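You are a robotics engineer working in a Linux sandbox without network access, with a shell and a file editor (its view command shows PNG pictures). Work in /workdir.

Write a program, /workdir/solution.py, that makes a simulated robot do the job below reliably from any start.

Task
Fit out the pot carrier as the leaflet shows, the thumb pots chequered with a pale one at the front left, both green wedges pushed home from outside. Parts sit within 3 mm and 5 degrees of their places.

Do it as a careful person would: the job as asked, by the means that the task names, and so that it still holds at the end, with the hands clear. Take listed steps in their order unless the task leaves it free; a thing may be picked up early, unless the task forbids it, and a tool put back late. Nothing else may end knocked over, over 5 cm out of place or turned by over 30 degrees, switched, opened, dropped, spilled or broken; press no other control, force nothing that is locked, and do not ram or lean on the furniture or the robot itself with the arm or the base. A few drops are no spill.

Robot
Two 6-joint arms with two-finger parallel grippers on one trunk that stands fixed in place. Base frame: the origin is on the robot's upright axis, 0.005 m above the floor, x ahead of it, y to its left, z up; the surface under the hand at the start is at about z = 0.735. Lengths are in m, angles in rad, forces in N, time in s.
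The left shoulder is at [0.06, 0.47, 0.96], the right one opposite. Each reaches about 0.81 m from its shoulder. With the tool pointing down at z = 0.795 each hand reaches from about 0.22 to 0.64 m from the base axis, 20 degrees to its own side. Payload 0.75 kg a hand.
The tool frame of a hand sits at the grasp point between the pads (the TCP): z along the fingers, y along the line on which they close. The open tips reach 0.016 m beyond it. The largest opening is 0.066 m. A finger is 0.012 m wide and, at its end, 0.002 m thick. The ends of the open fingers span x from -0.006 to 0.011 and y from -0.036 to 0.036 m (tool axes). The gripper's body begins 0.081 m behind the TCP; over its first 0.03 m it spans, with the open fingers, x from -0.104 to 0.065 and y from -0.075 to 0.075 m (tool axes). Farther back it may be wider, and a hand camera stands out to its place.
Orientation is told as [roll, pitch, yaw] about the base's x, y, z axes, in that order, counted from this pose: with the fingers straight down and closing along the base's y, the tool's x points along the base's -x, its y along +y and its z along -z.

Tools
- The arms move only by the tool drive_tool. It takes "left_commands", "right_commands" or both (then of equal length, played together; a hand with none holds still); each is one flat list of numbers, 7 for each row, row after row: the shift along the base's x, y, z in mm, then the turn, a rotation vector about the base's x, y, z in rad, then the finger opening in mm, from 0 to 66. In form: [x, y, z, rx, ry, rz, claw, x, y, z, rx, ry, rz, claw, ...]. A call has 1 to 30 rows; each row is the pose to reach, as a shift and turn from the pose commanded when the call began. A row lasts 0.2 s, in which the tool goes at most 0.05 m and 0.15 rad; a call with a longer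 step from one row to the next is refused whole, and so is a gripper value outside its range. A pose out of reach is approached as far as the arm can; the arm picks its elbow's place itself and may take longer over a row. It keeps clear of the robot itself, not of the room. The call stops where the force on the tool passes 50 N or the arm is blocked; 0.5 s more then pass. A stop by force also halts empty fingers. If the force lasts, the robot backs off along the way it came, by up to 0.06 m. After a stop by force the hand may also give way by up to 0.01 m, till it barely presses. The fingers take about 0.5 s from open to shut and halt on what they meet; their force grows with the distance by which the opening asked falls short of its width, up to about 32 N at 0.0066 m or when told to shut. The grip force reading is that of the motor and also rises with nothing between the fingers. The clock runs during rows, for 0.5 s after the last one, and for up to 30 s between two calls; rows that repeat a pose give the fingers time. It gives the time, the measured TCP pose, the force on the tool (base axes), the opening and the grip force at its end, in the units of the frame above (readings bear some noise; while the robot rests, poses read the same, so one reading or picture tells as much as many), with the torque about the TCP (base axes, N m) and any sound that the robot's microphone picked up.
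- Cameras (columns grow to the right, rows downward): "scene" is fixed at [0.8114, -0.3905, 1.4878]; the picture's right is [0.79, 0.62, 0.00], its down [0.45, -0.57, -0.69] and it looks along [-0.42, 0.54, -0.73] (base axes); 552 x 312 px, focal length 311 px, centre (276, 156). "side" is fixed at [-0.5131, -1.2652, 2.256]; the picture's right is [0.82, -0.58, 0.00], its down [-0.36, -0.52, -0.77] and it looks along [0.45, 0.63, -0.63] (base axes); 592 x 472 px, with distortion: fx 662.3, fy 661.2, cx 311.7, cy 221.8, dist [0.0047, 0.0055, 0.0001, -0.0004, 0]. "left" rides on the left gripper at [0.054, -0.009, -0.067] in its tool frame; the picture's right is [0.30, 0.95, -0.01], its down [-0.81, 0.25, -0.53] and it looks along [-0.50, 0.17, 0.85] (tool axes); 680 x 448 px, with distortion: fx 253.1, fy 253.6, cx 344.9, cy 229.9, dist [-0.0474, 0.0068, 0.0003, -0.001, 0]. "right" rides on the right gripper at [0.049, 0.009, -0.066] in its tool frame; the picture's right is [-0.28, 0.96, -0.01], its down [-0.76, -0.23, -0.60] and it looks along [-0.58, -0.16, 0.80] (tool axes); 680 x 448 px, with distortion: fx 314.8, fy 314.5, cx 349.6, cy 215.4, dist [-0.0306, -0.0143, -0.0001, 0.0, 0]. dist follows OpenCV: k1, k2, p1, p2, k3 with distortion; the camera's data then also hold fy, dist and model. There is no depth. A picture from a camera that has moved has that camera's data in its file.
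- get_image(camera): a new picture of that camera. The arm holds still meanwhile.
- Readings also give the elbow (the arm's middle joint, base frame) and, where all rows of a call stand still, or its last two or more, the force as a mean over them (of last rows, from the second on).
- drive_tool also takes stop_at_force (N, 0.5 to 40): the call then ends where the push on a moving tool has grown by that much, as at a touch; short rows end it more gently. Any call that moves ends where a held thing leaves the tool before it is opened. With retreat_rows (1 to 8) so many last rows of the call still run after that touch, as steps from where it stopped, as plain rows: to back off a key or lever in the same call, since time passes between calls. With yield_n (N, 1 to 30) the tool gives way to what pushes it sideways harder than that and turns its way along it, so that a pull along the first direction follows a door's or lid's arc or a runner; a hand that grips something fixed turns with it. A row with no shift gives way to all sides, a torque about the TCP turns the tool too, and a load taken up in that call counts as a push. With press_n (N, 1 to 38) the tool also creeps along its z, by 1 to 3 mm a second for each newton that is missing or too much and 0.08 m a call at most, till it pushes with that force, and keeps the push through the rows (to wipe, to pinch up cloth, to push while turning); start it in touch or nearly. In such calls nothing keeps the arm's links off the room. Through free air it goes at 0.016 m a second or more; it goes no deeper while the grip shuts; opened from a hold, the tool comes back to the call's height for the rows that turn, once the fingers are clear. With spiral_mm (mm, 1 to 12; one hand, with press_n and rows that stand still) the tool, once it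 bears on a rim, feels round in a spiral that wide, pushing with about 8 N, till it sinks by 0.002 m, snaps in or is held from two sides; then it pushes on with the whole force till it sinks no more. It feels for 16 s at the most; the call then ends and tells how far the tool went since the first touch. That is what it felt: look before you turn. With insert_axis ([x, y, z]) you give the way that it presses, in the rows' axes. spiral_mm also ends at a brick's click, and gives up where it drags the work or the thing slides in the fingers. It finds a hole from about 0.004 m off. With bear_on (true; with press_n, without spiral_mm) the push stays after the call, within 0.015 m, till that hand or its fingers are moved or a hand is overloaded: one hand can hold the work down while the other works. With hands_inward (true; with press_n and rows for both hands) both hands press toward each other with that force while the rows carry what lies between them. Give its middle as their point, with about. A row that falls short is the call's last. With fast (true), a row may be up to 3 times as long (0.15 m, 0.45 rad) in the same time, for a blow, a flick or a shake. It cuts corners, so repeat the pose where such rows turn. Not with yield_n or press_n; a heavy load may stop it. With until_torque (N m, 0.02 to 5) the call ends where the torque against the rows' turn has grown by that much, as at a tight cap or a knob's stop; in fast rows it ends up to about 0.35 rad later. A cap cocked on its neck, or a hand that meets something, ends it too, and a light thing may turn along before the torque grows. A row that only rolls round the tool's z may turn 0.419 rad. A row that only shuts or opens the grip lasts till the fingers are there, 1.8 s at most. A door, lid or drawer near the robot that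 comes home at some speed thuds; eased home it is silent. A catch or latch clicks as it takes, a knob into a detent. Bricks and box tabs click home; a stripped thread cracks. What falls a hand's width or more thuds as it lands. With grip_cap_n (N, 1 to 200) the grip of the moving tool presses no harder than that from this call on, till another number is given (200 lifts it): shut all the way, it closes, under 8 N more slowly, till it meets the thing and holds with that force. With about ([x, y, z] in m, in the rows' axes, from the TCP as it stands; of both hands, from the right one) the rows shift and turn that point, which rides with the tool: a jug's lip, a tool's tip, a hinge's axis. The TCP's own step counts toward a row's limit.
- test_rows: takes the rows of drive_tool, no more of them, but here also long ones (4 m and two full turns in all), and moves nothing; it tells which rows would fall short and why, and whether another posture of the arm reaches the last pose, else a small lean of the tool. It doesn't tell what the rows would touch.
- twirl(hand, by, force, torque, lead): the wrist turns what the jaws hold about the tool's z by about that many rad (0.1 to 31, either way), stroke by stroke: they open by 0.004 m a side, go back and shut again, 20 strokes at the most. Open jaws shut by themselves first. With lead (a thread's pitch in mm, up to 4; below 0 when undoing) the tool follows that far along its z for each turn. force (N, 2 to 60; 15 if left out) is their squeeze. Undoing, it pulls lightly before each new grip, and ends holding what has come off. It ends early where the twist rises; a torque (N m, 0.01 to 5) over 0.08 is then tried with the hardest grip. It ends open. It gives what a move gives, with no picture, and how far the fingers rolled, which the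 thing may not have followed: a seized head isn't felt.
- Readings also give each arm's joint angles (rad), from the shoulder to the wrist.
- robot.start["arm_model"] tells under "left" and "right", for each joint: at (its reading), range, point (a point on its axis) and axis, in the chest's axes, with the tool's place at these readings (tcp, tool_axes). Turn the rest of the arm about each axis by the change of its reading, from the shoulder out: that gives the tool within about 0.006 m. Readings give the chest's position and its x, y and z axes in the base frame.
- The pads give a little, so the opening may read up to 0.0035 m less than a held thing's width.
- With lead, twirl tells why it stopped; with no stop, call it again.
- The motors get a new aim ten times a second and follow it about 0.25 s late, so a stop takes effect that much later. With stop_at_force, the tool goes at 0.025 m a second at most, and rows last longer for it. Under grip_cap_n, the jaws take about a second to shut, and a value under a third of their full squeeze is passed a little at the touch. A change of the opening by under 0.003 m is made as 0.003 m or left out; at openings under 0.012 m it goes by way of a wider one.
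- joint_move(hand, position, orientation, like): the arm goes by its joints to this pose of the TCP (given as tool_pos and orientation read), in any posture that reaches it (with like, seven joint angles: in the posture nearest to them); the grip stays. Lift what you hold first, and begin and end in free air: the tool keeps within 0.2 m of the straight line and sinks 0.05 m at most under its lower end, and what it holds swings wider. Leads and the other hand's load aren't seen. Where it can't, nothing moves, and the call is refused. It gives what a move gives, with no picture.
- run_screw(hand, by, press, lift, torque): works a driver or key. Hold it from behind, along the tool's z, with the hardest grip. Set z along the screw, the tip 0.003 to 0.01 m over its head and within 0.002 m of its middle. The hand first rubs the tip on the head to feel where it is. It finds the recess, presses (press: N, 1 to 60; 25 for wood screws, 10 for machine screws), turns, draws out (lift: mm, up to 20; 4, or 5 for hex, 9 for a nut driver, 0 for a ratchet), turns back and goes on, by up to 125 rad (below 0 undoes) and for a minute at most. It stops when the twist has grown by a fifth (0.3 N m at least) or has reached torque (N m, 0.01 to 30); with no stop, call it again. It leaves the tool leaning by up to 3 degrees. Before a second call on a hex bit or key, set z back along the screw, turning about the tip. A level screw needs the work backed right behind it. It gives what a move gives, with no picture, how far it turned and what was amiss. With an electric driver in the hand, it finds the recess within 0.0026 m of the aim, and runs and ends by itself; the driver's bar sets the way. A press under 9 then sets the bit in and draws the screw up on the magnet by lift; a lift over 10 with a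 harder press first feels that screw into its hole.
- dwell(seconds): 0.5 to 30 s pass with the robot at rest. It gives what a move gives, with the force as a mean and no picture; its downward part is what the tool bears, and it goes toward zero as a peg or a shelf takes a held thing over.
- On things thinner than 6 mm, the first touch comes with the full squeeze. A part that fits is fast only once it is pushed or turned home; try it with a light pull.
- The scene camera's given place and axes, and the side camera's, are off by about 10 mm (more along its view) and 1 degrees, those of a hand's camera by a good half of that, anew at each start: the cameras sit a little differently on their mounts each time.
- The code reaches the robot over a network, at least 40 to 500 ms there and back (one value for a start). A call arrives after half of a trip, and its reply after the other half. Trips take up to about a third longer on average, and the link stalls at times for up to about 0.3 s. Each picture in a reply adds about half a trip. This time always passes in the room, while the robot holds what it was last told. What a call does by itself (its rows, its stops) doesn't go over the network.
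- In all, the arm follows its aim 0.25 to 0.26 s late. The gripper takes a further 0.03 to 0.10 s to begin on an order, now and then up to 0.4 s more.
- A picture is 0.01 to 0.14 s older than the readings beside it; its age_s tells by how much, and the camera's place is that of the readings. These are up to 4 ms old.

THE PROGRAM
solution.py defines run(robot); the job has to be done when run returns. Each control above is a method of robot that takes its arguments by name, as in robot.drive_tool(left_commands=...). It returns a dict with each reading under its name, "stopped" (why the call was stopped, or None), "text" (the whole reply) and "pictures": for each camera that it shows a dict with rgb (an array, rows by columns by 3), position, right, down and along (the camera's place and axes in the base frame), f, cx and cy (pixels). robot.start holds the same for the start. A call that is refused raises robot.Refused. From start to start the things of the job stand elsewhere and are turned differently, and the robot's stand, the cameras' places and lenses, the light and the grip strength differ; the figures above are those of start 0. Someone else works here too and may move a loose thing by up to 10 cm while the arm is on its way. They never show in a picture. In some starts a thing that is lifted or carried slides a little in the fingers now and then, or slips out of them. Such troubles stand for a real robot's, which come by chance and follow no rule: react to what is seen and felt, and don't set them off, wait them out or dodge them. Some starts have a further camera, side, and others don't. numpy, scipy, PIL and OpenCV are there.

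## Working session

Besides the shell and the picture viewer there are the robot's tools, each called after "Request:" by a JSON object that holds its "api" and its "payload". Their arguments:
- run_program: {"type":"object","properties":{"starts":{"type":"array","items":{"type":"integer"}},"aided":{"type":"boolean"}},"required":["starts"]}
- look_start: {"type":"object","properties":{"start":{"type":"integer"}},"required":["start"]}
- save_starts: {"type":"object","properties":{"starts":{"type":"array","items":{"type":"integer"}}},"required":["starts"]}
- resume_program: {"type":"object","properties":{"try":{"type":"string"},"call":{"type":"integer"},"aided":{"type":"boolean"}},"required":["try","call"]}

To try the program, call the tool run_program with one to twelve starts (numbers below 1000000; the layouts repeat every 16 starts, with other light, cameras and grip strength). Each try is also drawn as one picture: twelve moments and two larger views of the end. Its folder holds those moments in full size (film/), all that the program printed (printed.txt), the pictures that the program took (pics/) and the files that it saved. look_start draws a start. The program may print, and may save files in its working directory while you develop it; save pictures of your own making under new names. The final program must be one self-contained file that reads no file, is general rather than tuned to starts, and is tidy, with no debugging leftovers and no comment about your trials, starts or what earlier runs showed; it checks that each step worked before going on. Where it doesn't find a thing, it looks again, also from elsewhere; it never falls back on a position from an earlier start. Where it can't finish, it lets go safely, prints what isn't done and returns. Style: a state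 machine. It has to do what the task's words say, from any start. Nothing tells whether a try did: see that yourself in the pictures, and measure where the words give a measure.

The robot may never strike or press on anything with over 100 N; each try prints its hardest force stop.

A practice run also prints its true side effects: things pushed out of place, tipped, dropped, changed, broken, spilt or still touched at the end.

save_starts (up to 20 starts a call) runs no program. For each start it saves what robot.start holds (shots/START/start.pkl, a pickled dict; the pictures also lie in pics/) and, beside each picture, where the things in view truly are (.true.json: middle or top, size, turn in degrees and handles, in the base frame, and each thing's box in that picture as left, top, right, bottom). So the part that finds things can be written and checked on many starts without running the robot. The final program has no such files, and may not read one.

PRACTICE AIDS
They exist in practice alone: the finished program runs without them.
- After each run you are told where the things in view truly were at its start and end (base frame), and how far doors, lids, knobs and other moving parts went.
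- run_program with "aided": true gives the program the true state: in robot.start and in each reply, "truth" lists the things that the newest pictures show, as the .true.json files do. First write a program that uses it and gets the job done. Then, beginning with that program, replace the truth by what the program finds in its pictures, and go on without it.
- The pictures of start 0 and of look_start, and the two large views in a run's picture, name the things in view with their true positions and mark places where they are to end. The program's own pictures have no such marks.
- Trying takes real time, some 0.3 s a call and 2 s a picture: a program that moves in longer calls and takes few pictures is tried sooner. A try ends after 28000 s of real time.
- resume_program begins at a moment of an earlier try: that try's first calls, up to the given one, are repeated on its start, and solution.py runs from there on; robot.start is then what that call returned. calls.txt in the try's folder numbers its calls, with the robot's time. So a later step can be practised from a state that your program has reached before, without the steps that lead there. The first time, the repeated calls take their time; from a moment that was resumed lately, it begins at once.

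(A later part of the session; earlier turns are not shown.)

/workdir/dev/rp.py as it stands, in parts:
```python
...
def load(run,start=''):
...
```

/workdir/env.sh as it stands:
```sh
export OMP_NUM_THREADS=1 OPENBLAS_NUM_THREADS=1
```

```bash
cd /workdir && cat src/i_job.py dev/hooks.py dev/skip.py dev/rec.py dev/tv.py dev/rp.py dev/ed.py dev/ov.py dev/build.py
```

```text
# ---------------------------------------------------------------- the job

class State(enum.Enum):
    SURVEY = "survey"
    CHOOSE = "choose"
    SEARCH = "search"
    PICK = "pick"
    CARRY = "carry"
    FIT = "fit"
    RELEASE = "release"
    CHECK = "check"
    RECOVER = "recover"
    REVIEW = "review"
    FINISH = "finish"
    END = "end"


class Fitter:
    """The state machine: each state is a method that returns the next state."""

    def __init__(self, robot):
        self.robot, self.scene = robot, Scene(robot.start)
        self.arms = {hand: Arm(robot, self.scene, hand) for hand in self.scene.hands.values()}
        self.eyes = Eyes(self.scene, self.arms)
        self.carrier = self.seat = self.move = self.watcher = None
        self.seats, self.done, self.last_seen = [], set(), None
        self.bias, self.random = np.zeros(3), np.random.default_rng(0)
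        self.troubles = self.searches = self.reviews = 0

    def run(self):
        state = State.SURVEY
        while state is not State.END:
            try:
                state = getattr(self, state.value)()
            except (Trouble, self.robot.Refused) as trouble:
                state = self.after_trouble(state, trouble)
        undone = [seat.name for seat in self.seats if seat not in self.done]
        if undone or not self.seats:
            print("Not done:", ", ".join(undone) or "everything, as the carrier wasn't found")
        else:
            print("The pot carrier is fitted out.")

    def after_trouble(self, state, trouble):
        print(f"{state.value}: {trouble}")
        self.troubles += 1
        if state is State.FINISH:
            return State.END
        return State.RECOVER if self.troubles < 12 else State.FINISH

    # ------------------------------------------------------------ helpers

    @property
    def arm(self):
        return self.arms[self.move.hand]

    def loose_parts(self, seat):
        parts = [part for part in self.scene.of_kind(seat.kind)
                 if all(part is not other.part for other in self.seats)]
        if seat.pale is None or not parts:
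            return parts
        shades = {pot: np.median(pot.shades) for pot in self.scene.of_kind("pot") if pot.shades}
        middle = np.mean(np.percentile(list(shades.values()), (20, 80)))
        return [pot for pot in parts if pot in shades and (shades[pot] > middle) == seat.pale]

    def errors(self, part, seat, bias=0.0):
        """How far the part's corners are beside their way in, and how far each has yet to go."""
        corners = np.array(list(itertools.product(*zip(part.solid.low, part.solid.high))))
        home = seat.nearest(part.place, self.scene.scale)
        goals = apply(home, corners * self.scene.scale) + bias
        apart = apply(part.place, corners * self.scene.scale) - goals
        leading = (goals - goals.mean(0)) @ seat.way < 0
        to_go = apart @ seat.way
        beside = (apart - np.outer(to_go, seat.way)) @ home[:3, :3]
        return np.abs(beside[leading]).max(), to_go[leading]

    def is_home(self, part, seat, slack=1.0):
        scale = self.scene.scale
        middle = pose(part.solid.middle * scale)
        error = offset(seat.nearest(part.place, scale) @ middle, part.place @ middle)
        return (np.linalg.norm(error[:3]) < 1.9 * MM * slack
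                and np.linalg.norm(error[3:]) < 3.6 * DEG * slack
                and self.errors(part, seat)[1].max() < 1.9 * MM * slack)

    def tool_for(self, height):
        """The tool's pose with the held part that far from home."""
        seat, part = self.move.seat, self.move.part
        home = seat.places(self.scene.scale)[self.move.twin]
        return shifted(home, seat.way * height + self.bias) @ inv(part.local)

    def check_hold(self):
        move = self.move
        if move.hand.gap < max(move.grip.width - 0.006, 0.0003):
            self.lose(move.part)
            raise Trouble(f"the {move.part.kind} is not in the fingers")

    def lose(self, part):
        self.scene.remove(part)
        self.last_seen = part.place[:3, 3]
        for seat in self.seats:
            if seat.part is part:
                seat.part = None
                self.done.discard(seat)

    def watch(self):
        """Measures the part against its seat, from its own hand and from the other."""
        part, base = self.move.part, self.move.seat.parent
        if part.parent is self.move.hand:
            self.check_hold()
            self.scene.loosen(part, jolt(part) / 25 ** 2)
        self.scene.loosen(self.carrier, jolt(self.carrier) / 20 ** 2)
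        bases = [base] if base in self.scene.bodies else []
        self.eyes.look(self.move.hand, *bases, part, second=self.watcher)
        if part.parent is self.move.hand and max(part.misses, base.misses) > 1:
            raise Trouble(f"the {part.kind} can't be seen against the {base.kind}")

    def way_left(self):
        return self.errors(self.move.part, self.move.seat)[1].max()

    def line_up(self, height):
        """Brings the held part onto its way in, that far from home."""
        part, seat = self.move.part, self.move.seat
        tolerance = {"pot": 1.3, "wedge": 1.1}.get(part.kind, 0.65) * MM
        for _ in range(1 if seat.parent is self.scene.table else 4):
            self.arm.glide(self.tool_for(height))
            self.watch()
            if self.errors(part, seat, self.bias)[0] < tolerance:
                return

    def feed(self, gates):
        """Feeds the part in by steps that end just past each gate; False if it catches."""
        while (left := self.way_left()) > 0.8 * MM:
            height = max(left - 0.016, -1.5 * MM, *(g - 4 * MM for g in gates if g < left + 1.5 * MM))
            self.arm.glide(self.tool_for(height), 0.004, touching=True)
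            self.watch()
            if self.way_left() > min(max(height, 0) + 2.3 * MM, left - 0.4 * MM):
                return self.way_left() < 1.8 * MM
        return True

    # ------------------------------------------------------------ states

    def survey(self):
        scene, pictures = self.scene, []
        with scene.looking_back():
            for name, hand in scene.hands.items():
                picture = scene.take_in(hand, self.robot.start["pictures"][name])
                scene.see_fingers(picture)
                hand.table_hue = picture.table_hue
                pictures.append(picture)
        self.eyes.map_ground(pictures)
        for scatter in (0, 0.04, 0.08):
            pictures += self.eyes.scan_table(scatter)
            with scene.looking_back():
                self.carrier = find_carrier(scene, pictures)
            if self.carrier:
                self.eyes.settle(pictures)
                self.eyes.find_missing(pictures)
                self.seats = leaflet_steps(self.carrier)
                return State.CHOOSE
        return State.FINISH

    def choose(self):
        seat = self.seat = next((seat for seat in self.seats if seat not in self.done), None)
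        if seat is None:
            return State.REVIEW
        if len(self.scene.of_kind(seat.kind)) < COUNTS[seat.kind]:
            return State.SEARCH
        parts = [seat.part] if seat.part else self.loose_parts(seat)
        self.move = plan_move(self.scene, parts, seat)[1] if parts else None
        seat.tries += 1
        if self.move is None or seat.tries > 6:
            print(f"There is no way left to fit the {seat.name}.")
            return State.FINISH
        return State.PICK

    def search(self):
        self.searches += 1
        if self.searches > 6:
            print(f"A {self.seat.kind} is nowhere to be seen.")
            return State.FINISH
        near, self.last_seen = self.last_seen, None
        self.eyes.find_missing(self.eyes.scan_table(0.04) if near is None
                               else self.eyes.scan_round(near))
        return State.CHOOSE

    def pick(self):
        move, arm, scene = self.move, self.arm, self.scene
        hand, part = move.hand, move.part

        def goal(height):
            tool = part.place @ move.grip.slack(move.slack)
            return shifted(tool, rise_of(tool) * height)

        self.eyes.make_room(hand)
        self.watcher = None
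        arm.open_aloft(move.opening)
        arm.go_above(goal(0.03))
        self.eyes.look(hand, part, wide=True)
        if not (part.parent.seen if part.seen is None else part.seen):
            if not self.eyes.inspect(hand, part, 1):
                self.lose(part)
                raise Trouble(f"the {part.kind} is no longer where it was")
            arm.open_aloft(move.opening)
        arm.reach(goal(0.03))
        self.eyes.look(hand, part)
        for height, tolerance in ((0.03, (3, 2, 8)), (0, (1.5, 1.0, 1.5))):
            for _ in range(4):
                miss = np.abs(offset(hand.place @ pose(PINCH), goal(height) @ pose(PINCH))[:3])
                if (miss > np.array(tolerance) * MM).any():
                    arm.glide(goal(height), 0.008)
                    self.eyes.look(hand, part)
            if part.misses:
                raise Trouble(f"the {part.kind} doesn't show between the fingers")
        arm.set_claw(0)
        way_out = next((seat.way for seat in self.seats if seat.part is part), UP)
        scene.put(part, hand, hand.place @ inv(move.grip.local), np.zeros((6, 6)))
        scene.loosen(part, jolt(part) / 6 + about_pinch(part, doubt(0.12, 0.25)))
        self.check_hold()
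        arm.glide(shifted(hand.place, way_out * 0.04), 0.01, touching=True)
        self.check_hold()
        self.eyes.look(hand, part)
        return State.CARRY

    def carry(self):
        move, arm, seat = self.move, self.arm, self.move.seat
        clear, lift = seat.entry + 0.018, UP * (1 - seat.way[2])
        self.bias = lift * MM
        arm.go_above(self.tool_for(clear))
        self.check_hold()
        self.eyes.look(move.hand, self.carrier, move.part, wide=True)
        if seat.tight:
            other = self.scene.other_hand(move.hand)
            entering = self.tool_for(seat.entry / 2) @ move.part.local
            keep_off = arm.shapes(self.tool_for(0)) + arm.shapes(self.tool_for(clear + 0.03))
            if self.eyes.go_see_part(other, move.part, entering, 0.22, 55, keep_off=keep_off):
                self.watcher = other
        arm.reach(shifted(self.tool_for(clear), lift * 0.012))
        self.watch()
        return State.FIT

    def fit(self):
        seat, centred = self.move.seat, self.bias
        gates = list(seat.gates * self.scene.scale)
        caught_at = max(gates, default=2 * MM)
        for catches in range(7):
            dither = np.cross(seat.way, self.random.uniform(-0.8, 0.8, 3)) * MM
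            self.bias = centred + dither * (catches > 1)
            self.line_up(caught_at + 3.5 * MM)
            if self.feed(gates + [caught_at]):
                if seat.tight or seat is not self.seat or self.is_home(self.move.part, seat, 0.85):
                    return State.RELEASE
            caught_at = max(self.way_left(), 0)
        raise Trouble(f"the {seat.name} won't go in")

    def release(self):
        move, arm, part = self.move, self.arm, self.move.part
        arm.follow([move.hand.read], touching=True)
        place = part.place
        arm.set_claw(move.grip.width + Planner.LET_GO)
        self.scene.put(part, move.seat.parent, place, doubt((0.2, 0.2, 0.6), 0.3))
        move.seat.part = part
        for body in self.scene.bodies:
            if body is part or body.parent is self.carrier:
                self.scene.loosen(body, jolt(body) / (5 if body is part else 20))
        arm.glide(shifted(move.hand.place, UP * 0.04), 0.01)
        return State.CHECK

    def check(self):
        seat, part = self.move.seat, self.move.part
        self.watch()
        if seat is not self.seat:
            return State.CHOOSE
        if not (part.seen and self.is_home(part, seat, 0.85)):
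            self.eyes.make_room(self.move.hand)
            if not self.eyes.inspect(self.move.hand, part, 2):
                self.lose(part)
                raise Trouble(f"the {seat.name} doesn't show in its seat")
        if self.is_home(part, seat):
            self.done.add(seat)
        return State.CHOOSE

    def recover(self):
        for hand, arm in self.arms.items():
            if self.scene.held_by(hand):
                return State.RELEASE
            arm.rise()
        return State.CHOOSE if self.seats else State.SURVEY

    def review(self):
        return State.FINISH

    def finish(self):
        for arm in self.arms.values():
            arm.park()
        return State.END


def run(robot):
    Fitter(robot).run()


# ---- dev hooks (logging only)
import pickle as _pk2, time as _tm2
_LOG = open('trace.txt', 'w'); _SN = open('snaps.pkl', 'wb'); _F = []
def _say(*a): print(REC.n, *a, file=_LOG, flush=True)
def _wrap(cls, name, before=None, after=None):
    f = getattr(cls, name)
    def g(self, *a, **k):
        if before: before(self, *a, **k)
        r = f(self, *a, **k)
        if after: after(self, r, *a, **k)
        return r
    setattr(cls, name, g)
def _err(part, seat, scale):
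    m = pose(part.solid.middle * scale); e = offset(seat.nearest(part.place, scale) @ m, part.place @ m)
    return '[%.1f %.1f %.1f | %.1f %.1f %.1f]' % (*e[:3] / MM, *e[3:] / DEG)
def _after_look(self, p, hand, *focus, wide=False, second=None):
    sc = self.scene; F = _F[0]
    fit = [b for b in sc.bodies if b.fits and b.fits[0].picture.n >= p.n]
    s = ' '.join('%s%s%s' % (b.kind[:2], '' if b.seen else '!', ','.join('%s%.0f/%d' % (f.picture.hand.name[0] if second else '', 100 * f.share, f.count) for f in b.fits)) for b in fit if b in focus or not b.seen or b.kind == 'stand' and not wide)
    m = F.move
    if m and m.part in focus:
        if F.state == 'pick' and m.part.parent is not m.hand:
            e = offset(m.part.place @ m.grip.slack(m.slack) @ pose(PINCH), m.hand.place @ pose(PINCH)); s += ' tool[%.1f %.1f %.1f | %.1f %.1f %.1f]' % (*e[:3] / MM, *e[3:] / DEG)
        elif m.seat: s += ' ' + _err(m.part, m.seat, sc.scale)
        if m.part.parent is m.hand:
            e = offset(pose(PINCH), m.part.local @ m.grip.local @ pose(PINCH)); s += ' in[%.1f %.1f %.1f | %.1f %.1f %.1f] gap %.1f' % (*e[:3] / MM, *e[3:] / DEG, m.hand.gap / MM)
        if F.carrier in focus: s += ' car %.1f %.1f %.1f' % (*F.carrier.place[:2, 3] / MM, yaw_of(F.carrier.place) / DEG)
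    _say('  look', hand.name[0], s)
    for n, h in ((p.n, hand), (p.n + 1, second))[:2 if second else 1]: _pk2.dump(dict(n=n, scale=sc.scale, camera=h.camera.place, hands={h.name: (h.place, h.gap) for h in sc.hands.values()}, table_z=sc.table_z, bodies=[(b.kind, b.place, b in fit and b.seen) for b in sc.bodies]), _SN); _SN.flush()
_wrap(Arm, 'snap', after=lambda s, p: setattr(p, 'n', REC.n))
_wrap(Eyes, 'look', after=_after_look)
_wrap(Fitter, '__init__', after=lambda s, *a: _F.append(s))
def _state(name):
    def before(s):
        s.state = name; m = s.move
        _say(name.upper(), *([s.seat.name, '->', m.seat.name, m.hand.name, 'at', m.part.place[:3, 3].round(3), 'x %.0f tilt %.0f slack %.0f open %.0f' % (m.grip.point[0] / MM, np.arccos(np.clip(-m.grip.local[2, 2], -1, 1)) / DEG, m.slack / DEG, m.opening / MM)] if name == 'pick' else []), 'cpu %.0f' % _tm2.process_time())
        if name in ('choose', 'finish', 'recover'):
            try: _pk2.dump(_plain(s), open('scene%04d.pkl' % REC.n, 'wb'))
            except Exception as e: _say('dump failed', e)
    return before
def _plain(s):
    sc = s.scene; g = sc.ground
    return dict(scale=sc.scale, table=sc.table.local, ground=dict(height=g.height.astype(np.float16), seen_past=g.seen_past, wall=g.wall),
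                hands={n: dict(errors=h.errors, read=h.read, gap=h.gap, mount=h.camera.local, hue=h.table_hue) for n, h in sc.hands.items()},
                bodies=[(b.kind, b.place, getattr(b.parent, 'kind', None) or b.parent.name, b.shades, next((t.name for t in s.seats if t.part is b), None)) for b in sc.bodies], done=[t.name for t in s.done])
for _s in State:
    if hasattr(Fitter, _s.value): _wrap(Fitter, _s.value, before=_state(_s.value))
_wrap(Fitter, 'after_trouble', before=lambda s, st, t: _say('TROUBLE', t))
_wrap(Scene, '_fit_as_moved', after=lambda s, r, b, *a: r and _say('   moved', b.kind[:2], (r.step[:3] / MM).round(1), (r.step[3:6] / DEG).round(1)))
_wrap(Eyes, 'go_see', after=lambda s, r, h, *a, **k: r or _say('NOTE no viewpoint', h.name))
_wrap(Fitter, 'feed', before=lambda s, *a: _say(' feed'))

# ---- dev: skip seats that fail, to learn about the later steps
_choose = Fitter.choose
def _choose2(s):
    s.troubles = 0
    while True:
        seat = next((t for t in s.seats if t not in s.done), None)
        if seat is None: return _choose(s)
        seat.visits = getattr(seat, 'visits', 0) + 1
        r = _choose(s) if seat.visits < 5 and seat.tries < 3 else State.FINISH
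        if r is not State.FINISH: return r
        _say('NOTE skip', seat.name); print('skip', seat.name); s.done.add(seat); s.searches = 0
        COUNTS[seat.kind] = len(s.scene.of_kind(seat.kind))
Fitter.choose = _choose2


# ---- dev recorder
import pickle as _pk, time as _tm, traceback as _tb
np.set_printoptions(suppress=True, linewidth=200)
class _Rec:
    def __init__(s, robot):
        s.r = robot; s.start = robot.start; s.Refused = robot.Refused; s.f = open('log.pkl', 'wb'); s.n = 0; s.wall = 0
        s.put('start', {}, robot.start)
    def put(s, name, kw, r):
        e = {k: v for k, v in r.items() if k != 'pictures'}
        e['pictures'] = {c: {k: v for k, v in p.items() if k != 'rgb'} for c, p in r.get('pictures', {}).items()}
        e.update(call=name, kw=kw, n=s.n); _pk.dump(e, s.f); s.f.flush()
    def __getattr__(s, name):
        def f(**kw):
            t = _tm.time(); s.n += 1; r = getattr(s.r, name)(**kw); s.wall += _tm.time() - t; s.put(name, kw, r); return r
        return f
_run = run
def run(robot):
    global REC
    REC = _Rec(robot); t = _tm.time()
    try: _run(REC)
    except Exception: print(_tb.format_exc()[-1500:])
    print('calls', REC.n, 'wall %.0f robot %.0f cpu %.0f' % (_tm.time() - t, REC.wall, _tm.process_time()))
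# tv.py run start [from to] : compact trace
import sys,re,glob
d=glob.glob(f'/workdir/runs/{int(sys.argv[1]):03d}_start{sys.argv[2]}')[0];a,b=(int(sys.argv[3]),int(sys.argv[4])) if len(sys.argv)>3 else (0,10**6)
last={}
def same(m):
    k=m.group(1);v=[float(x) for x in re.findall(r'-?\d+\.\d',m.group(0))]
    if k in last and max(abs(x-y) for x,y in zip(v,last[k]))<.55: return ''
    last[k]=v;return m.group(0)
for l in open(d+'/trace.txt'):
    n=int(l.split()[0])
    if len(sys.argv)<=3 and not re.search('PICK|TROUBLE|SEARCH|PRESS|REVIEW|FINISH|HAND|NOTE',l): continue
    if not a<=n<=b: continue
    l=re.sub(r'(in)\[.*?\]',same,l);l=re.sub(r'(gap) \S+',same,l);l=re.sub(r'(car) \S+ \S+ \S+',same,l)
    l=re.sub(r'PICK (.*) -> \1',r'PICK \1',l).replace('/420','');l=re.sub(r' ca(,?[lr]?[89]\d(/\d+)?)+ ',' ',l)
    print(re.sub(r' +',' ',re.sub(r'cpu \d+|look|at the |divider','',l)).replace(' 0.',' .').replace('-0.','-.').replace('[0.','[.').replace(' | ','|').strip()[:150])
import pickle,glob,cv2,os
def load(run,start=''):
    d=glob.glob(f'/workdir/runs/{int(run):03d}_start{start if start!="" else "*"}')[0];f=open(d+'/log.pkl','rb');L=[]
    while True:
        try: L.append(pickle.load(f))
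        except Exception: break
    fs=sorted(glob.glob(d+'/pics/*.png'),key=lambda f:int(os.path.basename(f).split('_')[0]))
    L[0]['files']={c:f'{d}/pics/000_{c}.png' for c in L[0]['pictures']};fs=[f for f in fs if not os.path.basename(f).startswith('000_')]
    for e,f in zip([e for e in L if e['call']=='get_image'],fs): e['files']={e['kw']['camera']:f}
    L[0]['start']=int(d.split('start')[-1].split('_')[0]);L[0]['dir']=d
    return L
def full(e):
    return {**e,'pictures':{c:{**p,'rgb':cv2.imread(e['files'][c])[:,:,::-1].copy()} for c,p in e['pictures'].items()}}
def sub(f,a,b,n=1):
    import glob
    f=glob.glob('/workdir/src/'+f+'*.py')[0] if '/' not in f else f
    s=open(f).read();assert a in s,(f,a);open(f,'w').write(s.replace(a,b,n))
def cut(f,a,b,new):
    import glob
    f=glob.glob('/workdir/src/'+f+'*.py')[0] if '/' not in f else f
    s=open(f).read();i=s.index(a);j=s.index(b,i+1) if b else len(s);open(f,'w').write(s[:i]+new+s[j:])
# ov.py run start n[p][,n...] [zoom] [cols] [kind]: pictures with the believed edges; with kind, cropped round the nearest such body
from tr import *
import rp
def snaps(L):
    f=open(L[0]['dir']+'/snaps.pkl','rb');S={}
    while True:
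        try: s=pickle.load(f);S[s['n']]=s
        except Exception: return S
if __name__=='__main__':
  L=rp.load(sys.argv[1],sys.argv[2]);S=snaps(L);ims=[];z=float(sys.argv[4]) if len(sys.argv)>4 else 1
  for a in sys.argv[3].split(','):
    n=min(S,key=lambda k:abs(k-int(a.rstrip('p'))));e=[e for e in L if e['n']==n][0];c=e['kw']['camera'];p=Picture(rp.full(e)['pictures'][c]);s=S[n];F=[]
    sh=[Shape(SOLIDS[k],inv(s['camera'])@T,s['scale']) for k,T,_ in s['bodies']];fi=[(x,0) for T,g in s['hands'].values() for x in finger_shapes(inv(s['camera'])@T,g)]
    for (k,T,seen),me in zip(s['bodies'],sh):
        if a[-1]!='p': F.append((EdgeFit(p,SOLIDS[k],me.place,s['scale'],[(x,0) for x in sh if x is not me]+fi),(0,0,255) if k=='carrier' else (255,0,0) if seen else (255,255,0)))
    im=draw(p,F,z)
    if len(sys.argv)>6:
        me=min([x for x,b in zip(sh,s['bodies']) if b[0].startswith(sys.argv[6])],key=lambda x:min(np.linalg.norm(x.middle-(inv(s['camera'])@T)[:3,3]) for T,g in s['hands'].values()))
        u=(p.size-p.project(me.middle))*z;x,y=np.clip(u-(170,150),0,np.array(im.shape[1::-1])-(340,300)).astype(int);im=im[y:y+300,x:x+340].copy()
    cv2.putText(im,str(n)+c[0],(3,15),0,.5,(255,255,0));ims.append(im)
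  grid(ims,int(sys.argv[5]) if len(sys.argv)>5 else 2)
import glob,sys
def source(extra=()):
    return ''.join(open(f).read() for f in sorted(glob.glob('/workdir/src/*.py'))+list(extra))
if __name__=='__main__':
    open('/workdir/dev/lib.py','w').write(source())
    if len(sys.argv)>1: open('/workdir/solution.py','w').write(source([a for a in sys.argv[1:] if a!='final']))
```

```bash
cd /workdir && . env.sh && python3 dev/tv.py 10 27 915 1100 | head -90
```

```text
917 l cal60/254,r77 hal93/349,r87/352 [.8 .4 .1|-.0 .0 .0] in[.2 -.1 -.3|-.3 .5 -.2] gap 33.2 car 479.7 260.9 -79.1
917 RELEASE
920 CHECK
922 l cal73/402,r76 hal97/364,r87/371 [1.0 .5 .3|-.1 .0 .0]
922 CHOOSE
922 PICK left wedge left at [.275 .162 .748] x -15 tilt 10 slack 0 open 46
926 l we95/180 tool[29.7 1.5 -179.1|-.4 -.3 .1]
928 l we87/329 tool[6.9 -1.4 -32.8|-.3 -.2 -.1]
930 l we86/347 tool[.7 -1.9 1.1|.2 -.1 .0]
932 l we84/347 tool[.6 -1.7 1.2|.2 -.1 -.1]
934 l we86/343 tool[-1.0 .3 -.6|-.0 -.2 .5]
937 l we89/295 [192.1 -218.6 -98.7|-1.1 -.2 161.3] in[1.0 -.2 .3|-.4 -.4 -.5] gap 18.9
937 CARRY
940 l we79/294 [-45.1 2.6 43.4|-.2 2.4 .1]
944 l cal81/247,r78 wel80/293,r72/87 [-46.0 -.3 13.2|-.2 .9 .0]
944 FIT
947 l cal82/415,r77 wel80/294,r78/44 [-31.1 -.2 .6|-.1 -.0 -.0]
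947 feed
950 l cal84,r78 wel79/269,r71/45 [-24.1 -1.8 .8|-.3 -.0 -.0]
953 l cal81/413,r78 wel85/237,r83/53 [-11.1 .1 .5|-.0 .0 .2]
956 l cal84/407,r76 wel83/219,r65/48 [-14.7 -.1 1.1|.1 .1 .1]
956 feed
959 l cal82,r77 wel82/235,r83/52 [-11.1 .6 .5|-.1 -.0 .2]
962 l cal85/411,r76 wel82/218,r79/51 [-14.1 .6 .8|.0 .1 -.1]
962 feed
965 l cal77/412,r76 wel78/237,r79/55 [-8.0 .1 .6|-.1 .2 -.1]
968 l cal83,r77 wel80/192,r77/52 [-.3 .6 .4|-.1 .2 .0]
968 RELEASE
971 CHECK
973 l cal77,r76 wel85/231,r85/71 [-.2 .5 .4|.2 .0 .5]
973 CHOOSE
973 PICK right wedge left at [.287 .217 .748] x -15 tilt 20 slack 0 open 46
976 l lo!32/269 sh!53/106 we96/51 tool[-59.8 3.1 -169.2|.1 .4 .2]
978 l we85/388 tool[-9.7 1.4 -28.6|-.4 -.3 -.1]
980 l we83/403 tool[1.5 2.1 .3|-.1 .3 .3]
982 l we82/404 tool[.4 1.0 .2|.1 .1 .3]
984 l we76/404 tool[-.5 .7 .1|.2 -.1 .3]
987 l we73/347 [126.6 197.8 -97.6|.7 .1 94.4] in[.6 -.1 .3|.4 -.1 -.5]
987 CARRY
989 l we75/349 [-45.6 -4.0 38.2|.6 1.0 -.6]
993 l cal78/38,r77 wel76/349,r74/59 [-45.8 -1.3 10.7|.3 .3 -.2]
993 FIT
996 l cal76/241,r77/408 wel80/292,r77/50 [-31.1 -1.2 .8|.1 .2 -.2]
999 l cal66/243,r78/402 wel80/282,r73/49 [-29.9 -.1 .7|.0 .2 -.1]
999 feed
1002 moved we [.3 .1 .3] [ .1 -.4 -.2]
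1002 l cal68/238,r78/399 wel91/180,r82/44 [-24.0 .5 1.1|.0 -.2 -.5] in[.9 -.3 -.3|.2 .8 -.2]
1005 l cal78/198,r78/393 wel80/204,r65/47 [-8.6 .1 .9|-.0 .1 -.3]
1008 l cal75/205,r78/392 wel77/224,r85/47 [-.2 .6 1.0|-.2 .4 -.2]
1008 RELEASE
1011 CHECK
1013 l cal77/221,r77 wel81/266,r83/112 [-.5 .6 .4|.6 -.0 .0]
1013 CHOOSE
1013 REVIEW
1013 FINISH
```

```bash
cd /workdir && . env.sh && python3 dev/tv.py 10 16 1250 1345 | head -80
```

```text
1250 CHECK
1252 l hal93,r96 [.5 .4 .5|-.4 -.0 -.0] car 476.9 149.1 -87.2
1252 CHOOSE
1252 PICK left wedge left at [.291 .241 .733] x -15 tilt 20 slack 0 open 45
1256 l we95/153 tool[59.8 1.0 -172.3|-.2 -.3 .0]
1258 l we81/323 tool[11.5 -1.4 -32.7|-.7 -.8 .7]
1260 l we77/352 tool[.5 -3.8 -1.3|.4 -.0 -.2]
1262 l we74/352 tool[.4 -3.8 -1.3|.5 .1 -.2]
1264 l we74/352 tool[.4 -3.5 -1.3|.5 .2 -.2]
1266 l we74/352 tool[.5 -3.4 -1.3|.5 .2 -.2]
1269 l we72/220 [31.4 -172.8 -98.1|-.6 -2.5 -9.6] in[-.7 -.1 .9|.8 -2.0 -1.7] gap 18.6
1269 CARRY
1271 l we85/228 [-46.9 7.9 41.1|.4 -.5 .2] in[-1.0 .0 1.3|.5 -2.9 -1.6]
1275 moved we [-.8 -. -.2] [-.2 3.1 .4]
1275 l wer78/106,l87/185 [-42.1 1.2 11.6|-1.2 .4 -.2] in[-1.3 .1 1.6|2.0 -2.6 -1.0]
1275 FIT
1278 moved we [ .1 -.3 .2] [ .1 2.7 -1.1]
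1278 l cal79/122,r89/377 wer81/102,l92/196 [-28.7 .1 .9|-.3 2.3 .4] in[-1.4 -.1 .8|2.6 -.1 -1.7]
1278 feed
1281 moved we [-.5 -.1 -. ] [ .5 .9 -.6]
1281 l wer76/81,l90/171 [-22.8 .6 .5|.7 -2.8 -1.5] in[-1.3 .1 1.5|1.5 -3.0 -.6]
1284 moved ca [2.5 1.3 .1] [-. -. -.7]
1284 moved we [-.3 -.1 .5] [-.4 2.7 . ]
1284 l wer79/86,l91/152 [-14.4 -.6 .8|-.7 .2 .8] in[-1.0 -.1 .8|2.4 -3.2 -.1] car 478.2 146.9 -87.9
1287 moved ca [-.6 .1 .2] [ . -. .]
1287 moved we [-.3 -.1 . ] [ .2 3.3 -.1]
1287 l wer86/77,l91/153 [-15.7 .2 .6|-.1 3.1 .9] in[-1.1 -.3 .2|3.1 -.2 -1.0]
1290 moved we [-.6 -. -.2] [ 1.1 .9 -.6]
1290 l cal79/99,r87/376 wer79/70,l93/153 [-18.5 -.1 1.2|.6 -3.1 -1.0] in[-1.0 -.2 .9|2.4 -3.5 -.2]
1293 moved we [-.5 -.1 -.1] [ .8 3.1 -.7]
1293 l wer83/72,l94/151 [-18.4 .1 1.1|.5 -.2 -.3]
1293 feed
1296 moved ca [ 1.2 1.3 -.1] [-. . -.5]
1296 moved we [-2.2 -.2 . ] [ .7 3. -.9]
1296 l wer78/68,l86/151 [-18.3 -.4 1.3|-.8 -.5 .6] in[-.7 -.2 1.0|2.8 -4.3 .2] car 479.5 145.8 -88.5
1299 moved we [-.4 .1 -.3] [.9 3.7 .3]
1299 l wer80/78,l92/155 [-17.8 .1 1.1|.8 2.9 1.2] in[-1.1 -.3 .3|2.4 -.8 -1.3]
1299 feed
1302 l cal76/111,r89/381 wel91/156,r88/84 [-17.7 .7 .5|.4 .1 -.0]
1305 moved we [-.2 -.1 -. ] [ .4 1.3 -.4]
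1305 l cal76/108,r90/383 wer84/79,l93/154 [-19.7 .4 .6|.2 .2 -.0]
1305 feed
1308 l wel90/175,r85/77 [-19.9 .4 .3|-.1 .3 .4]
1311 l wel92/181,r83/77 [-22.0 -.2 .5|-.2 -.1 -.0]
1311 feed
1314 l wel90/180,r79/77 [-21.9 -.2 .2|-.3 .2 -.0]
1317 l wel91/204,r70/92 [-25.3 -.1 .4|-.2 .2 -.3]
1317 feed
1320 l wel93/204,r82/88 [-24.8 -.0 .7|-.3 -.1 -.2]
1323 l cal79/114,r90/384 wel92/201,r77/101 [-29.4 -.3 .3|-.1 -.1 .1]
1323 feed
1326 l cal78/112,r90/384 wel89/201,r75/98 [-28.3 .6 .3|-.4 .2 .2]
1326 TROUBLE the left wedge won't go in
1326 RECOVER
1326 RELEASE
1329 CHECK
1331 l we!l20/313,r22/129 [-28.7 .7 .4|-.5 .3 .1]
1334 l we!32/228 [-28.7 .7 .4|-.5 .3 .1]
1336 l we!23/245 [-28.7 .7 .4|-.5 .3 .1]
1338 l we!7/248 [-28.7 .7 .4|-.5 .3 .1]
1338 TROUBLE the left wedge doesn't show in its seat
1338 RECOVER
1338 CHOOSE
1338 SEARCH
1340 l
1342 l
1344 l
```

```bash
cd /workdir && . env.sh && cat > dev/fv.py <<'E'
# fv.py run start from to : drive calls with command (last row), move made and force
import sys,numpy as np,rp
np.set_printoptions(suppress=True,linewidth=200,precision=1)
L=rp.load(sys.argv[1],sys.argv[2]);a,b=int(sys.argv[3]),int(sys.argv[4])
last={};aim={h:np.array(L[0][h+'_tool_pos'])*1000 for h in('left','right')}
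for e in L:
    if e['call']!='drive_tool': continue
    for h in('left','right'):
        p=np.array(e[h+'_tool_pos'])*1000
        if h+'_commands' in e['kw']:
            r=np.reshape(e['kw'][h+'_commands'],(-1,7));aim[h]=aim[h]+r[-1,:3]
            if e['stopped'] or 'out of reach' in e['text']: aim[h]=p.copy()
            if a<=e['n']<=b: print(e['n'],h[0],len(r),'moved',p-last.get(h,p),'aim-read',aim[h]-p,'F',np.array(e[h+'_wrist_force']),'gap %.1f'%(e[h+'_finger_gap']*1000),e['stopped'] or '',e['text'].split('heard')[-1][:30] if 'heard' in e['text'] else '')
        last[h]=p
E
cd dev; python3 fv.py 10 27 944 972;  python3 fv.py 10 16 1275 1312; python3 ov.py 10 16 1286p,1287p,1301,1302 3 4 wedge
```

```text
945 l 3 moved [  2.8 -14.9 -12.7] aim-read [ 0.4 -1.  -4.7] F [-0.1  0.5  1.5] gap 18.9  
948 l 4 moved [-0.1 -7.  -0.3] aim-read [ 4.8 -1.4  0. ] F [-4.   0.2  0.1] gap 18.9  
951 l 6 moved [  4.3 -13.   -0.3] aim-read [ 2.9 -3.3 -1.9] F [-4.3  1.8  1.5] gap 18.9  
954 l 2 moved [-1.   3.3  0.6] aim-read [1.  1.4 4.2] F [ 5.5 -0.5 -1.7] gap 18.9  
957 l 3 moved [ 1.3 -3.5 -0.5] aim-read [ 2.7 -4.2 -2.1] F [-6.1  2.3  3.6] gap 18.9  
960 l 2 moved [-0.3  3.2  0.3] aim-read [0.8 2.2 4.8] F [ 5.6 -0.2  0.2] gap 18.9  
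963 l 3 moved [ 0.6 -6.2 -0.2] aim-read [ 3.  -0.8 -1.3] F [-4.5  1.8  0.3] gap 18.9  
966 l 4 moved [ 1.9 -7.6  0.1] aim-read [ 2.9 -1.8 -1.5] F [-4.4  0.7  0.5] gap 18.9  
969 l 2 moved [0.1 0.  0. ] aim-read [2.  0.9 1.2] F [ 0.9 -0.9  1. ] gap 18.9  
970 l 4 moved [0. 0. 0.] aim-read [2.  0.9 1.2] F [ 1.9  0.2 -0.1] gap 30.7  
971 l 5 moved [-0.4  0.2 37.4] aim-read [3.3 0.4 9.3] F [ 0.2  0.6 -2.5] gap 30.7  
1276 l 3 moved [ -0.9 -13.1 -11.1] aim-read [ 0.5  0.1 -5.1] F [ 0.7 -0.6  1.3] gap 18.6  
1279 l 4 moved [ 0.8 -5.  -0.8] aim-read [ 1.9 -1.2  6.5] F [ 5.  -2.3 -0.2] gap 18.6  
1282 l 8 moved [  2.1 -11.6   0.4] aim-read [ 0.1 -6.5 -2.7] F [-3.2  4.1  3.6] gap 18.4  
1285 l 2 moved [0.5 1.2 0. ] aim-read [3.1 2.6 6.3] F [ 5.5 -4.2 -1. ] gap 18.4  
1288 l 2 moved [0.1 3.1 0.1] aim-read [2.9 1.1 5.8] F [ 6.1 -4.4  0.6] gap 18.4  
1291 l 2 moved [ 0.  -0.5  0.1] aim-read [ 2.4 -0.7 -3.4] F [-5.4  1.9  4.3] gap 18.4  
1294 l 4 moved [ 2.3 -1.7  0. ] aim-read [ 0.  -7.  -3.7] F [-5.1  4.3  4.4] gap 18.4  
1297 l 2 moved [0.5 0.  0. ] aim-read [3.4 3.9 5.1] F [ 3.4 -4.3  2.3] gap 18.4  
1300 l 4 moved [ 1.7  0.5 -0.7] aim-read [ 2.3 -1.2  5.2] F [ 4.  -2.3  2.5] gap 18.4  
1303 l 2 moved [-0.2  2.2  0.1] aim-read [2.1 3.7 5.3] F [ 5.6 -3.3  1.1] gap 18.4  
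1306 l 3 moved [ 0.1  0.2 -0.3] aim-read [ 1.1 -5.1 -3.9] F [-4.4  4.5  2.7] gap 18.4  
1309 l 2 moved [-0.4  2.1  0.2] aim-read [2.4 4.5 5.7] F [ 4.9 -4.   1.3] gap 18.4  
1312 l 3 moved [ 0.1 -0.1 -0.3] aim-read [ 1.5 -3.9 -3.3] F [-5.   3.7  4.3] gap 18.4  
```

View /workdir/v/a.png

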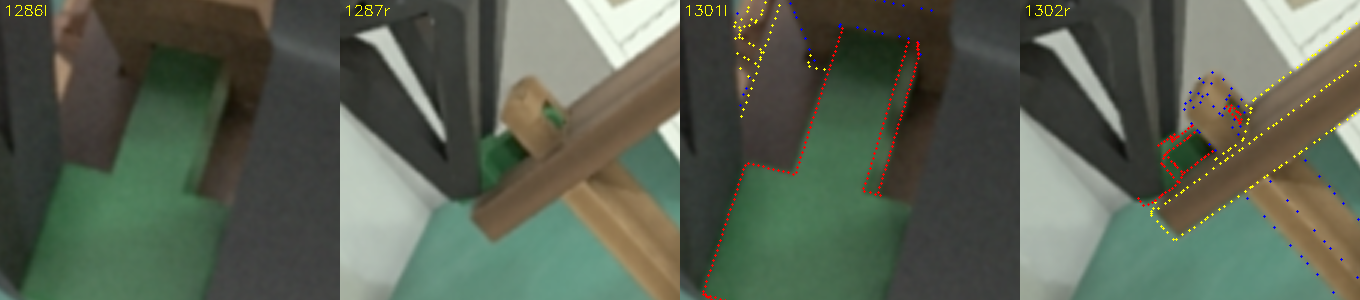

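```bash
cd /workdir && . env.sh && cd dev && python3 tv.py 10 18 | grep -n wedge; N=$(python3 tv.py 10 18 | grep -m1 "PICK left wedge" | cut -d' ' -f1); python3 tv.py 10 18 $N $((N+50)) | grep -v moved; python3 fv.py 10 18 $N $((N+45)); cat tr.py
```

```text
46:971 PICK left wedge left at [.268 .282 .747] x -15 tilt 20 slack 0 open 45
47:1050 TROUBLE the left wedge won't go in
48:1060 PICK left wedge left at [.534 .337 .882] x -15 tilt 10 slack 0 open 45
49:1080 TROUBLE the wedge can't be seen against the carrier
50:1092 TROUBLE the left wedge doesn't show in its seat
53:1121 NOTE skip left wedge
54:1121 PICK right wedge left at [.242 .169 .747] x -15 tilt 0 slack 0 open 45
971 l cal83,r73 hal82,r93/256 [.7 -.5 .2|.1 -.0 -.0] car 480.9 214.1 -121.0
971 CHOOSE
971 PICK left wedge left at [.268 .282 .747] x -15 tilt 20 slack 0 open 45
975 l sh!42/25 we90/165 tool[60.1 -2.3 -172.9|1.1 -1.6 .1]
977 l we85/322 tool[10.8 -.4 -31.1|.1 -.6 .1]
979 l we79/353 tool[-.0 -1.2 .2|.3 -.1 -.1]
981 l we78/353 tool[-.0 -.9 .1|.1 -.1 -.1]
984 l we95/135 [181.9 -220.6 -96.3|-1.4 1.9 28.5] in[.3 .0 -.4|.8 2.0 -1.5] gap 18.5
984 CARRY
986 l we96/135 [-43.8 1.4 37.5|-1.3 .1 .4]
990 l cal88/98,r73/170 wel91/135,r74/94 [-42.7 -.4 12.9|-.6 -.3 -.3]
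990 FIT
993 l cal90/120,r72/171 wel88/134,r72/34 [-28.5 -.1 .5|-.4 -.3 -.2]
993 feed
996 l cal93/129,r78/173 wel87/134,r59/40 [-23.7 -.7 -.1|-.3 -.2 -.1]
999 l car76/154,l92/158 wel81/134,r80/48 [-17.2 -.2 .5|-.2 -.0 -.2] car 477.4 209.2 -120.8
1002 l cal93/152,r72/156 wer88/48,l82/125 [-15.7 .2 -.5|-1.1 -6.7 -2.2] in[-1.6 .7 1.5|1.3 -4.3 .5]
1005 l cal93/160,r73/160 wel83/107,r67/48 [-20.2 .6 .4|-.5 -1.0 -.3] in[-1.8 .9 1.9|1.9 -4.8 .8]
1005 feed
1008 l cal89/173,r74/155 wel88/99,r87/54 [-15.7 -.1 .4|-1.1 -.6 .0] in[-1.8 .9 1.9|2.7 -5.0 1.2]
1011 l cal89/178,r69/156 wel86/101,r85/46 [-17.6 -.1 .7|-.9 -.4 -.1]
1011 feed
1014 l car75/152,l89/197 wel86/101,r91/46 [-16.3 -.0 .8|-.7 -.1 .4] in[-1.7 .9 1.8|3.6 -5.2 1.7] car 476.3 209.3 -120.3
1017 l cal87/179,r75/157 wel81/102,r61/48 [-21.2 -.0 1.1|-.5 -.1 -.1]
1017 feed
1020 l cal84/204,r76/139 wel92/95,r80/57 [-13.2 .0 .6|-.6 -.3 -.1]
972 r 14 moved [ -35.9 -391.    29.4] aim-read [-1.9 -2.9 -6.5] F [3.4 1.1 0.6] gap 66.0  
973 l 30 moved [-172.1   38.5   21.5] aim-read [-0.4 -1.6  3.9] F [ 3.4 -4.   1. ] gap 44.5  
974 l 9 moved [-40.2  28.2  -3.1] aim-read [ 1.1 -1.6  0.2] F [ 2.5 -2.4  0.7] gap 44.5  
976 l 7 moved [   0.5    0.  -150.7] aim-read [ 0.  -1.5 -4.2] F [ 0.1 -1.3  2.3] gap 44.5  
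978 l 6 moved [ -1.2   0.2 -34.1] aim-read [ 2.2 -3.5 -2.5] F [0.  1.4 2.8] gap 44.5  
980 l 2 moved [ 0.3 -0.1  0. ] aim-read [ 3.1 -4.3 -1. ] F [-0.5  0.2  1.5] gap 44.5  
982 l 4 moved [ 0.2 -0.3  0. ] aim-read [ 2.9 -4.  -1. ] F [0.2 0.3 0.6] gap 18.5  
983 l 5 moved [-1.2  2.3 38.4] aim-read [ 5.6 -7.3  4.6] F [-0.1  0.1 -3.3] gap 18.5  
985 l 24 moved [308.5  81.2 135.4] aim-read [ 0.1 -1.4 -0.8] F [1.4 0.5 2.3] gap 18.5  
987 r 20 moved [116.2 515.  -46.2] aim-read [ 0.3 -0.9 -3.6] F [0.9 1.2 2.7] gap 66.0  
988 l 3 moved [ -1.8  -1.  -24.5] aim-read [2.1 1.4 9.7] F [ 4.7 -2.2  0.2] gap 18.5  
991 l 3 moved [ -7.  -12.  -12.5] aim-read [ 2.1 -1.3 12.2] F [ 5.9 -2.1 -0.6] gap 18.5  
994 l 3 moved [-2.7 -3.6 -0.4] aim-read [ 1.6 -3.5 14.8] F [ 7.1 -3.3 -0.6] gap 18.5  
997 l 6 moved [ -7.1 -11.    0.2] aim-read [ 0.6 -5.1 14.3] F [ 5.8 -0.8 -1.5] gap 18.5  
1000 l 2 moved [ 0.1  0.  -0.2] aim-read [5.  2.5 8.3] F [ 0.2 -1.3  3.5] gap 18.5  
1003 l 3 moved [1.1 2.1 3.1] aim-read [ 2.5 -0.8 14.2] F [ 5.8 -2.4 -1. ] gap 18.5  
1006 l 4 moved [-3.4 -3.2 -0.1] aim-read [ 1.5 -3.4 15.2] F [ 6.9 -2.8 -2.2] gap 18.5  
1009 l 2 moved [0.5 1.5 0.3] aim-read [ 4.   2.4 15.1] F [ 6.8 -4.3 -1.7] gap 18.5  
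1012 l 4 moved [-2.2 -0.9 -0.2] aim-read [ 1.7 -4.9 15.4] F [ 7.  -3.  -1.6] gap 18.5  
1015 l 2 moved [2.2 4.5 0.4] aim-read [ 2.6  0.3 13.7] F [ 7.  -3.9 -0.7] gap 18.5  
# truth helpers + overlay drawing (import after lib)
import json,glob,sys,pickle,time
sys.path.insert(0,'/workdir/dev')
from lib import *
np.set_printoptions(suppress=True,linewidth=220)
KIND={'pot carrier':'carrier','black sign':'sign','carrier handle':'handle','locking wedge':'wedge','pale thumb pot':'pot','dark thumb pot':'pot','long divider':'long divider','short divider':'short divider'}
def truth_list(items):
    out=[];sc=[t['size'][0]/.3352 for t in items if t['name']=='carrier handle'];sc=sc[0] if sc else .965
    for t in items:
        if t['name'] not in KIND: continue
        k=KIND[t['name']];T=flat_pose(*t['centre'],t['yaw']*DEG)@pose(-SOLIDS[k].middle*sc)
        if not any(k==o[0] and np.linalg.norm(o[1][:3,3]-T[:3,3])<.004 for o in out): out.append((k,T,t['name']))
    return out,sc
def truth(start):
    items=[]
    for f in glob.glob(f'/workdir/shots/{start%16}/pics/*.true.json'):
        j=json.load(open(f));items+=j if isinstance(j,list) else j.get('things',j.get('truth'))
    return truth_list(items)
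def draw(p,fits,z=1):
    im=cv2.resize(((p.colour/255)**.75*255).astype(np.uint8),None,fx=z,fy=z,interpolation=cv2.INTER_CUBIC)
    for f,c in fits:
        ch=f._visible(f.step)
        if len(ch):
            for u in f._placed(f.step,ch)[3]: cv2.circle(im,tuple(int(round(x)) for x in (u+.5)*z-.5),0 if z<2 else 1,c,-1)
    return im[::-1,::-1].copy()
def grid(ims,cols,out='/workdir/v/a.png'):
    h=max(i.shape[0] for i in ims);w=max(i.shape[1] for i in ims);W=np.zeros((h*((len(ims)+cols-1)//cols),w*cols,3),np.uint8)
    for k,i in enumerate(ims): W[k//cols*h:k//cols*h+i.shape[0],k%cols*w:k%cols*w+i.shape[1]]=i if i.ndim==3 else i[...,None]
    cv2.imwrite(out,W[:,:,::-1])
```

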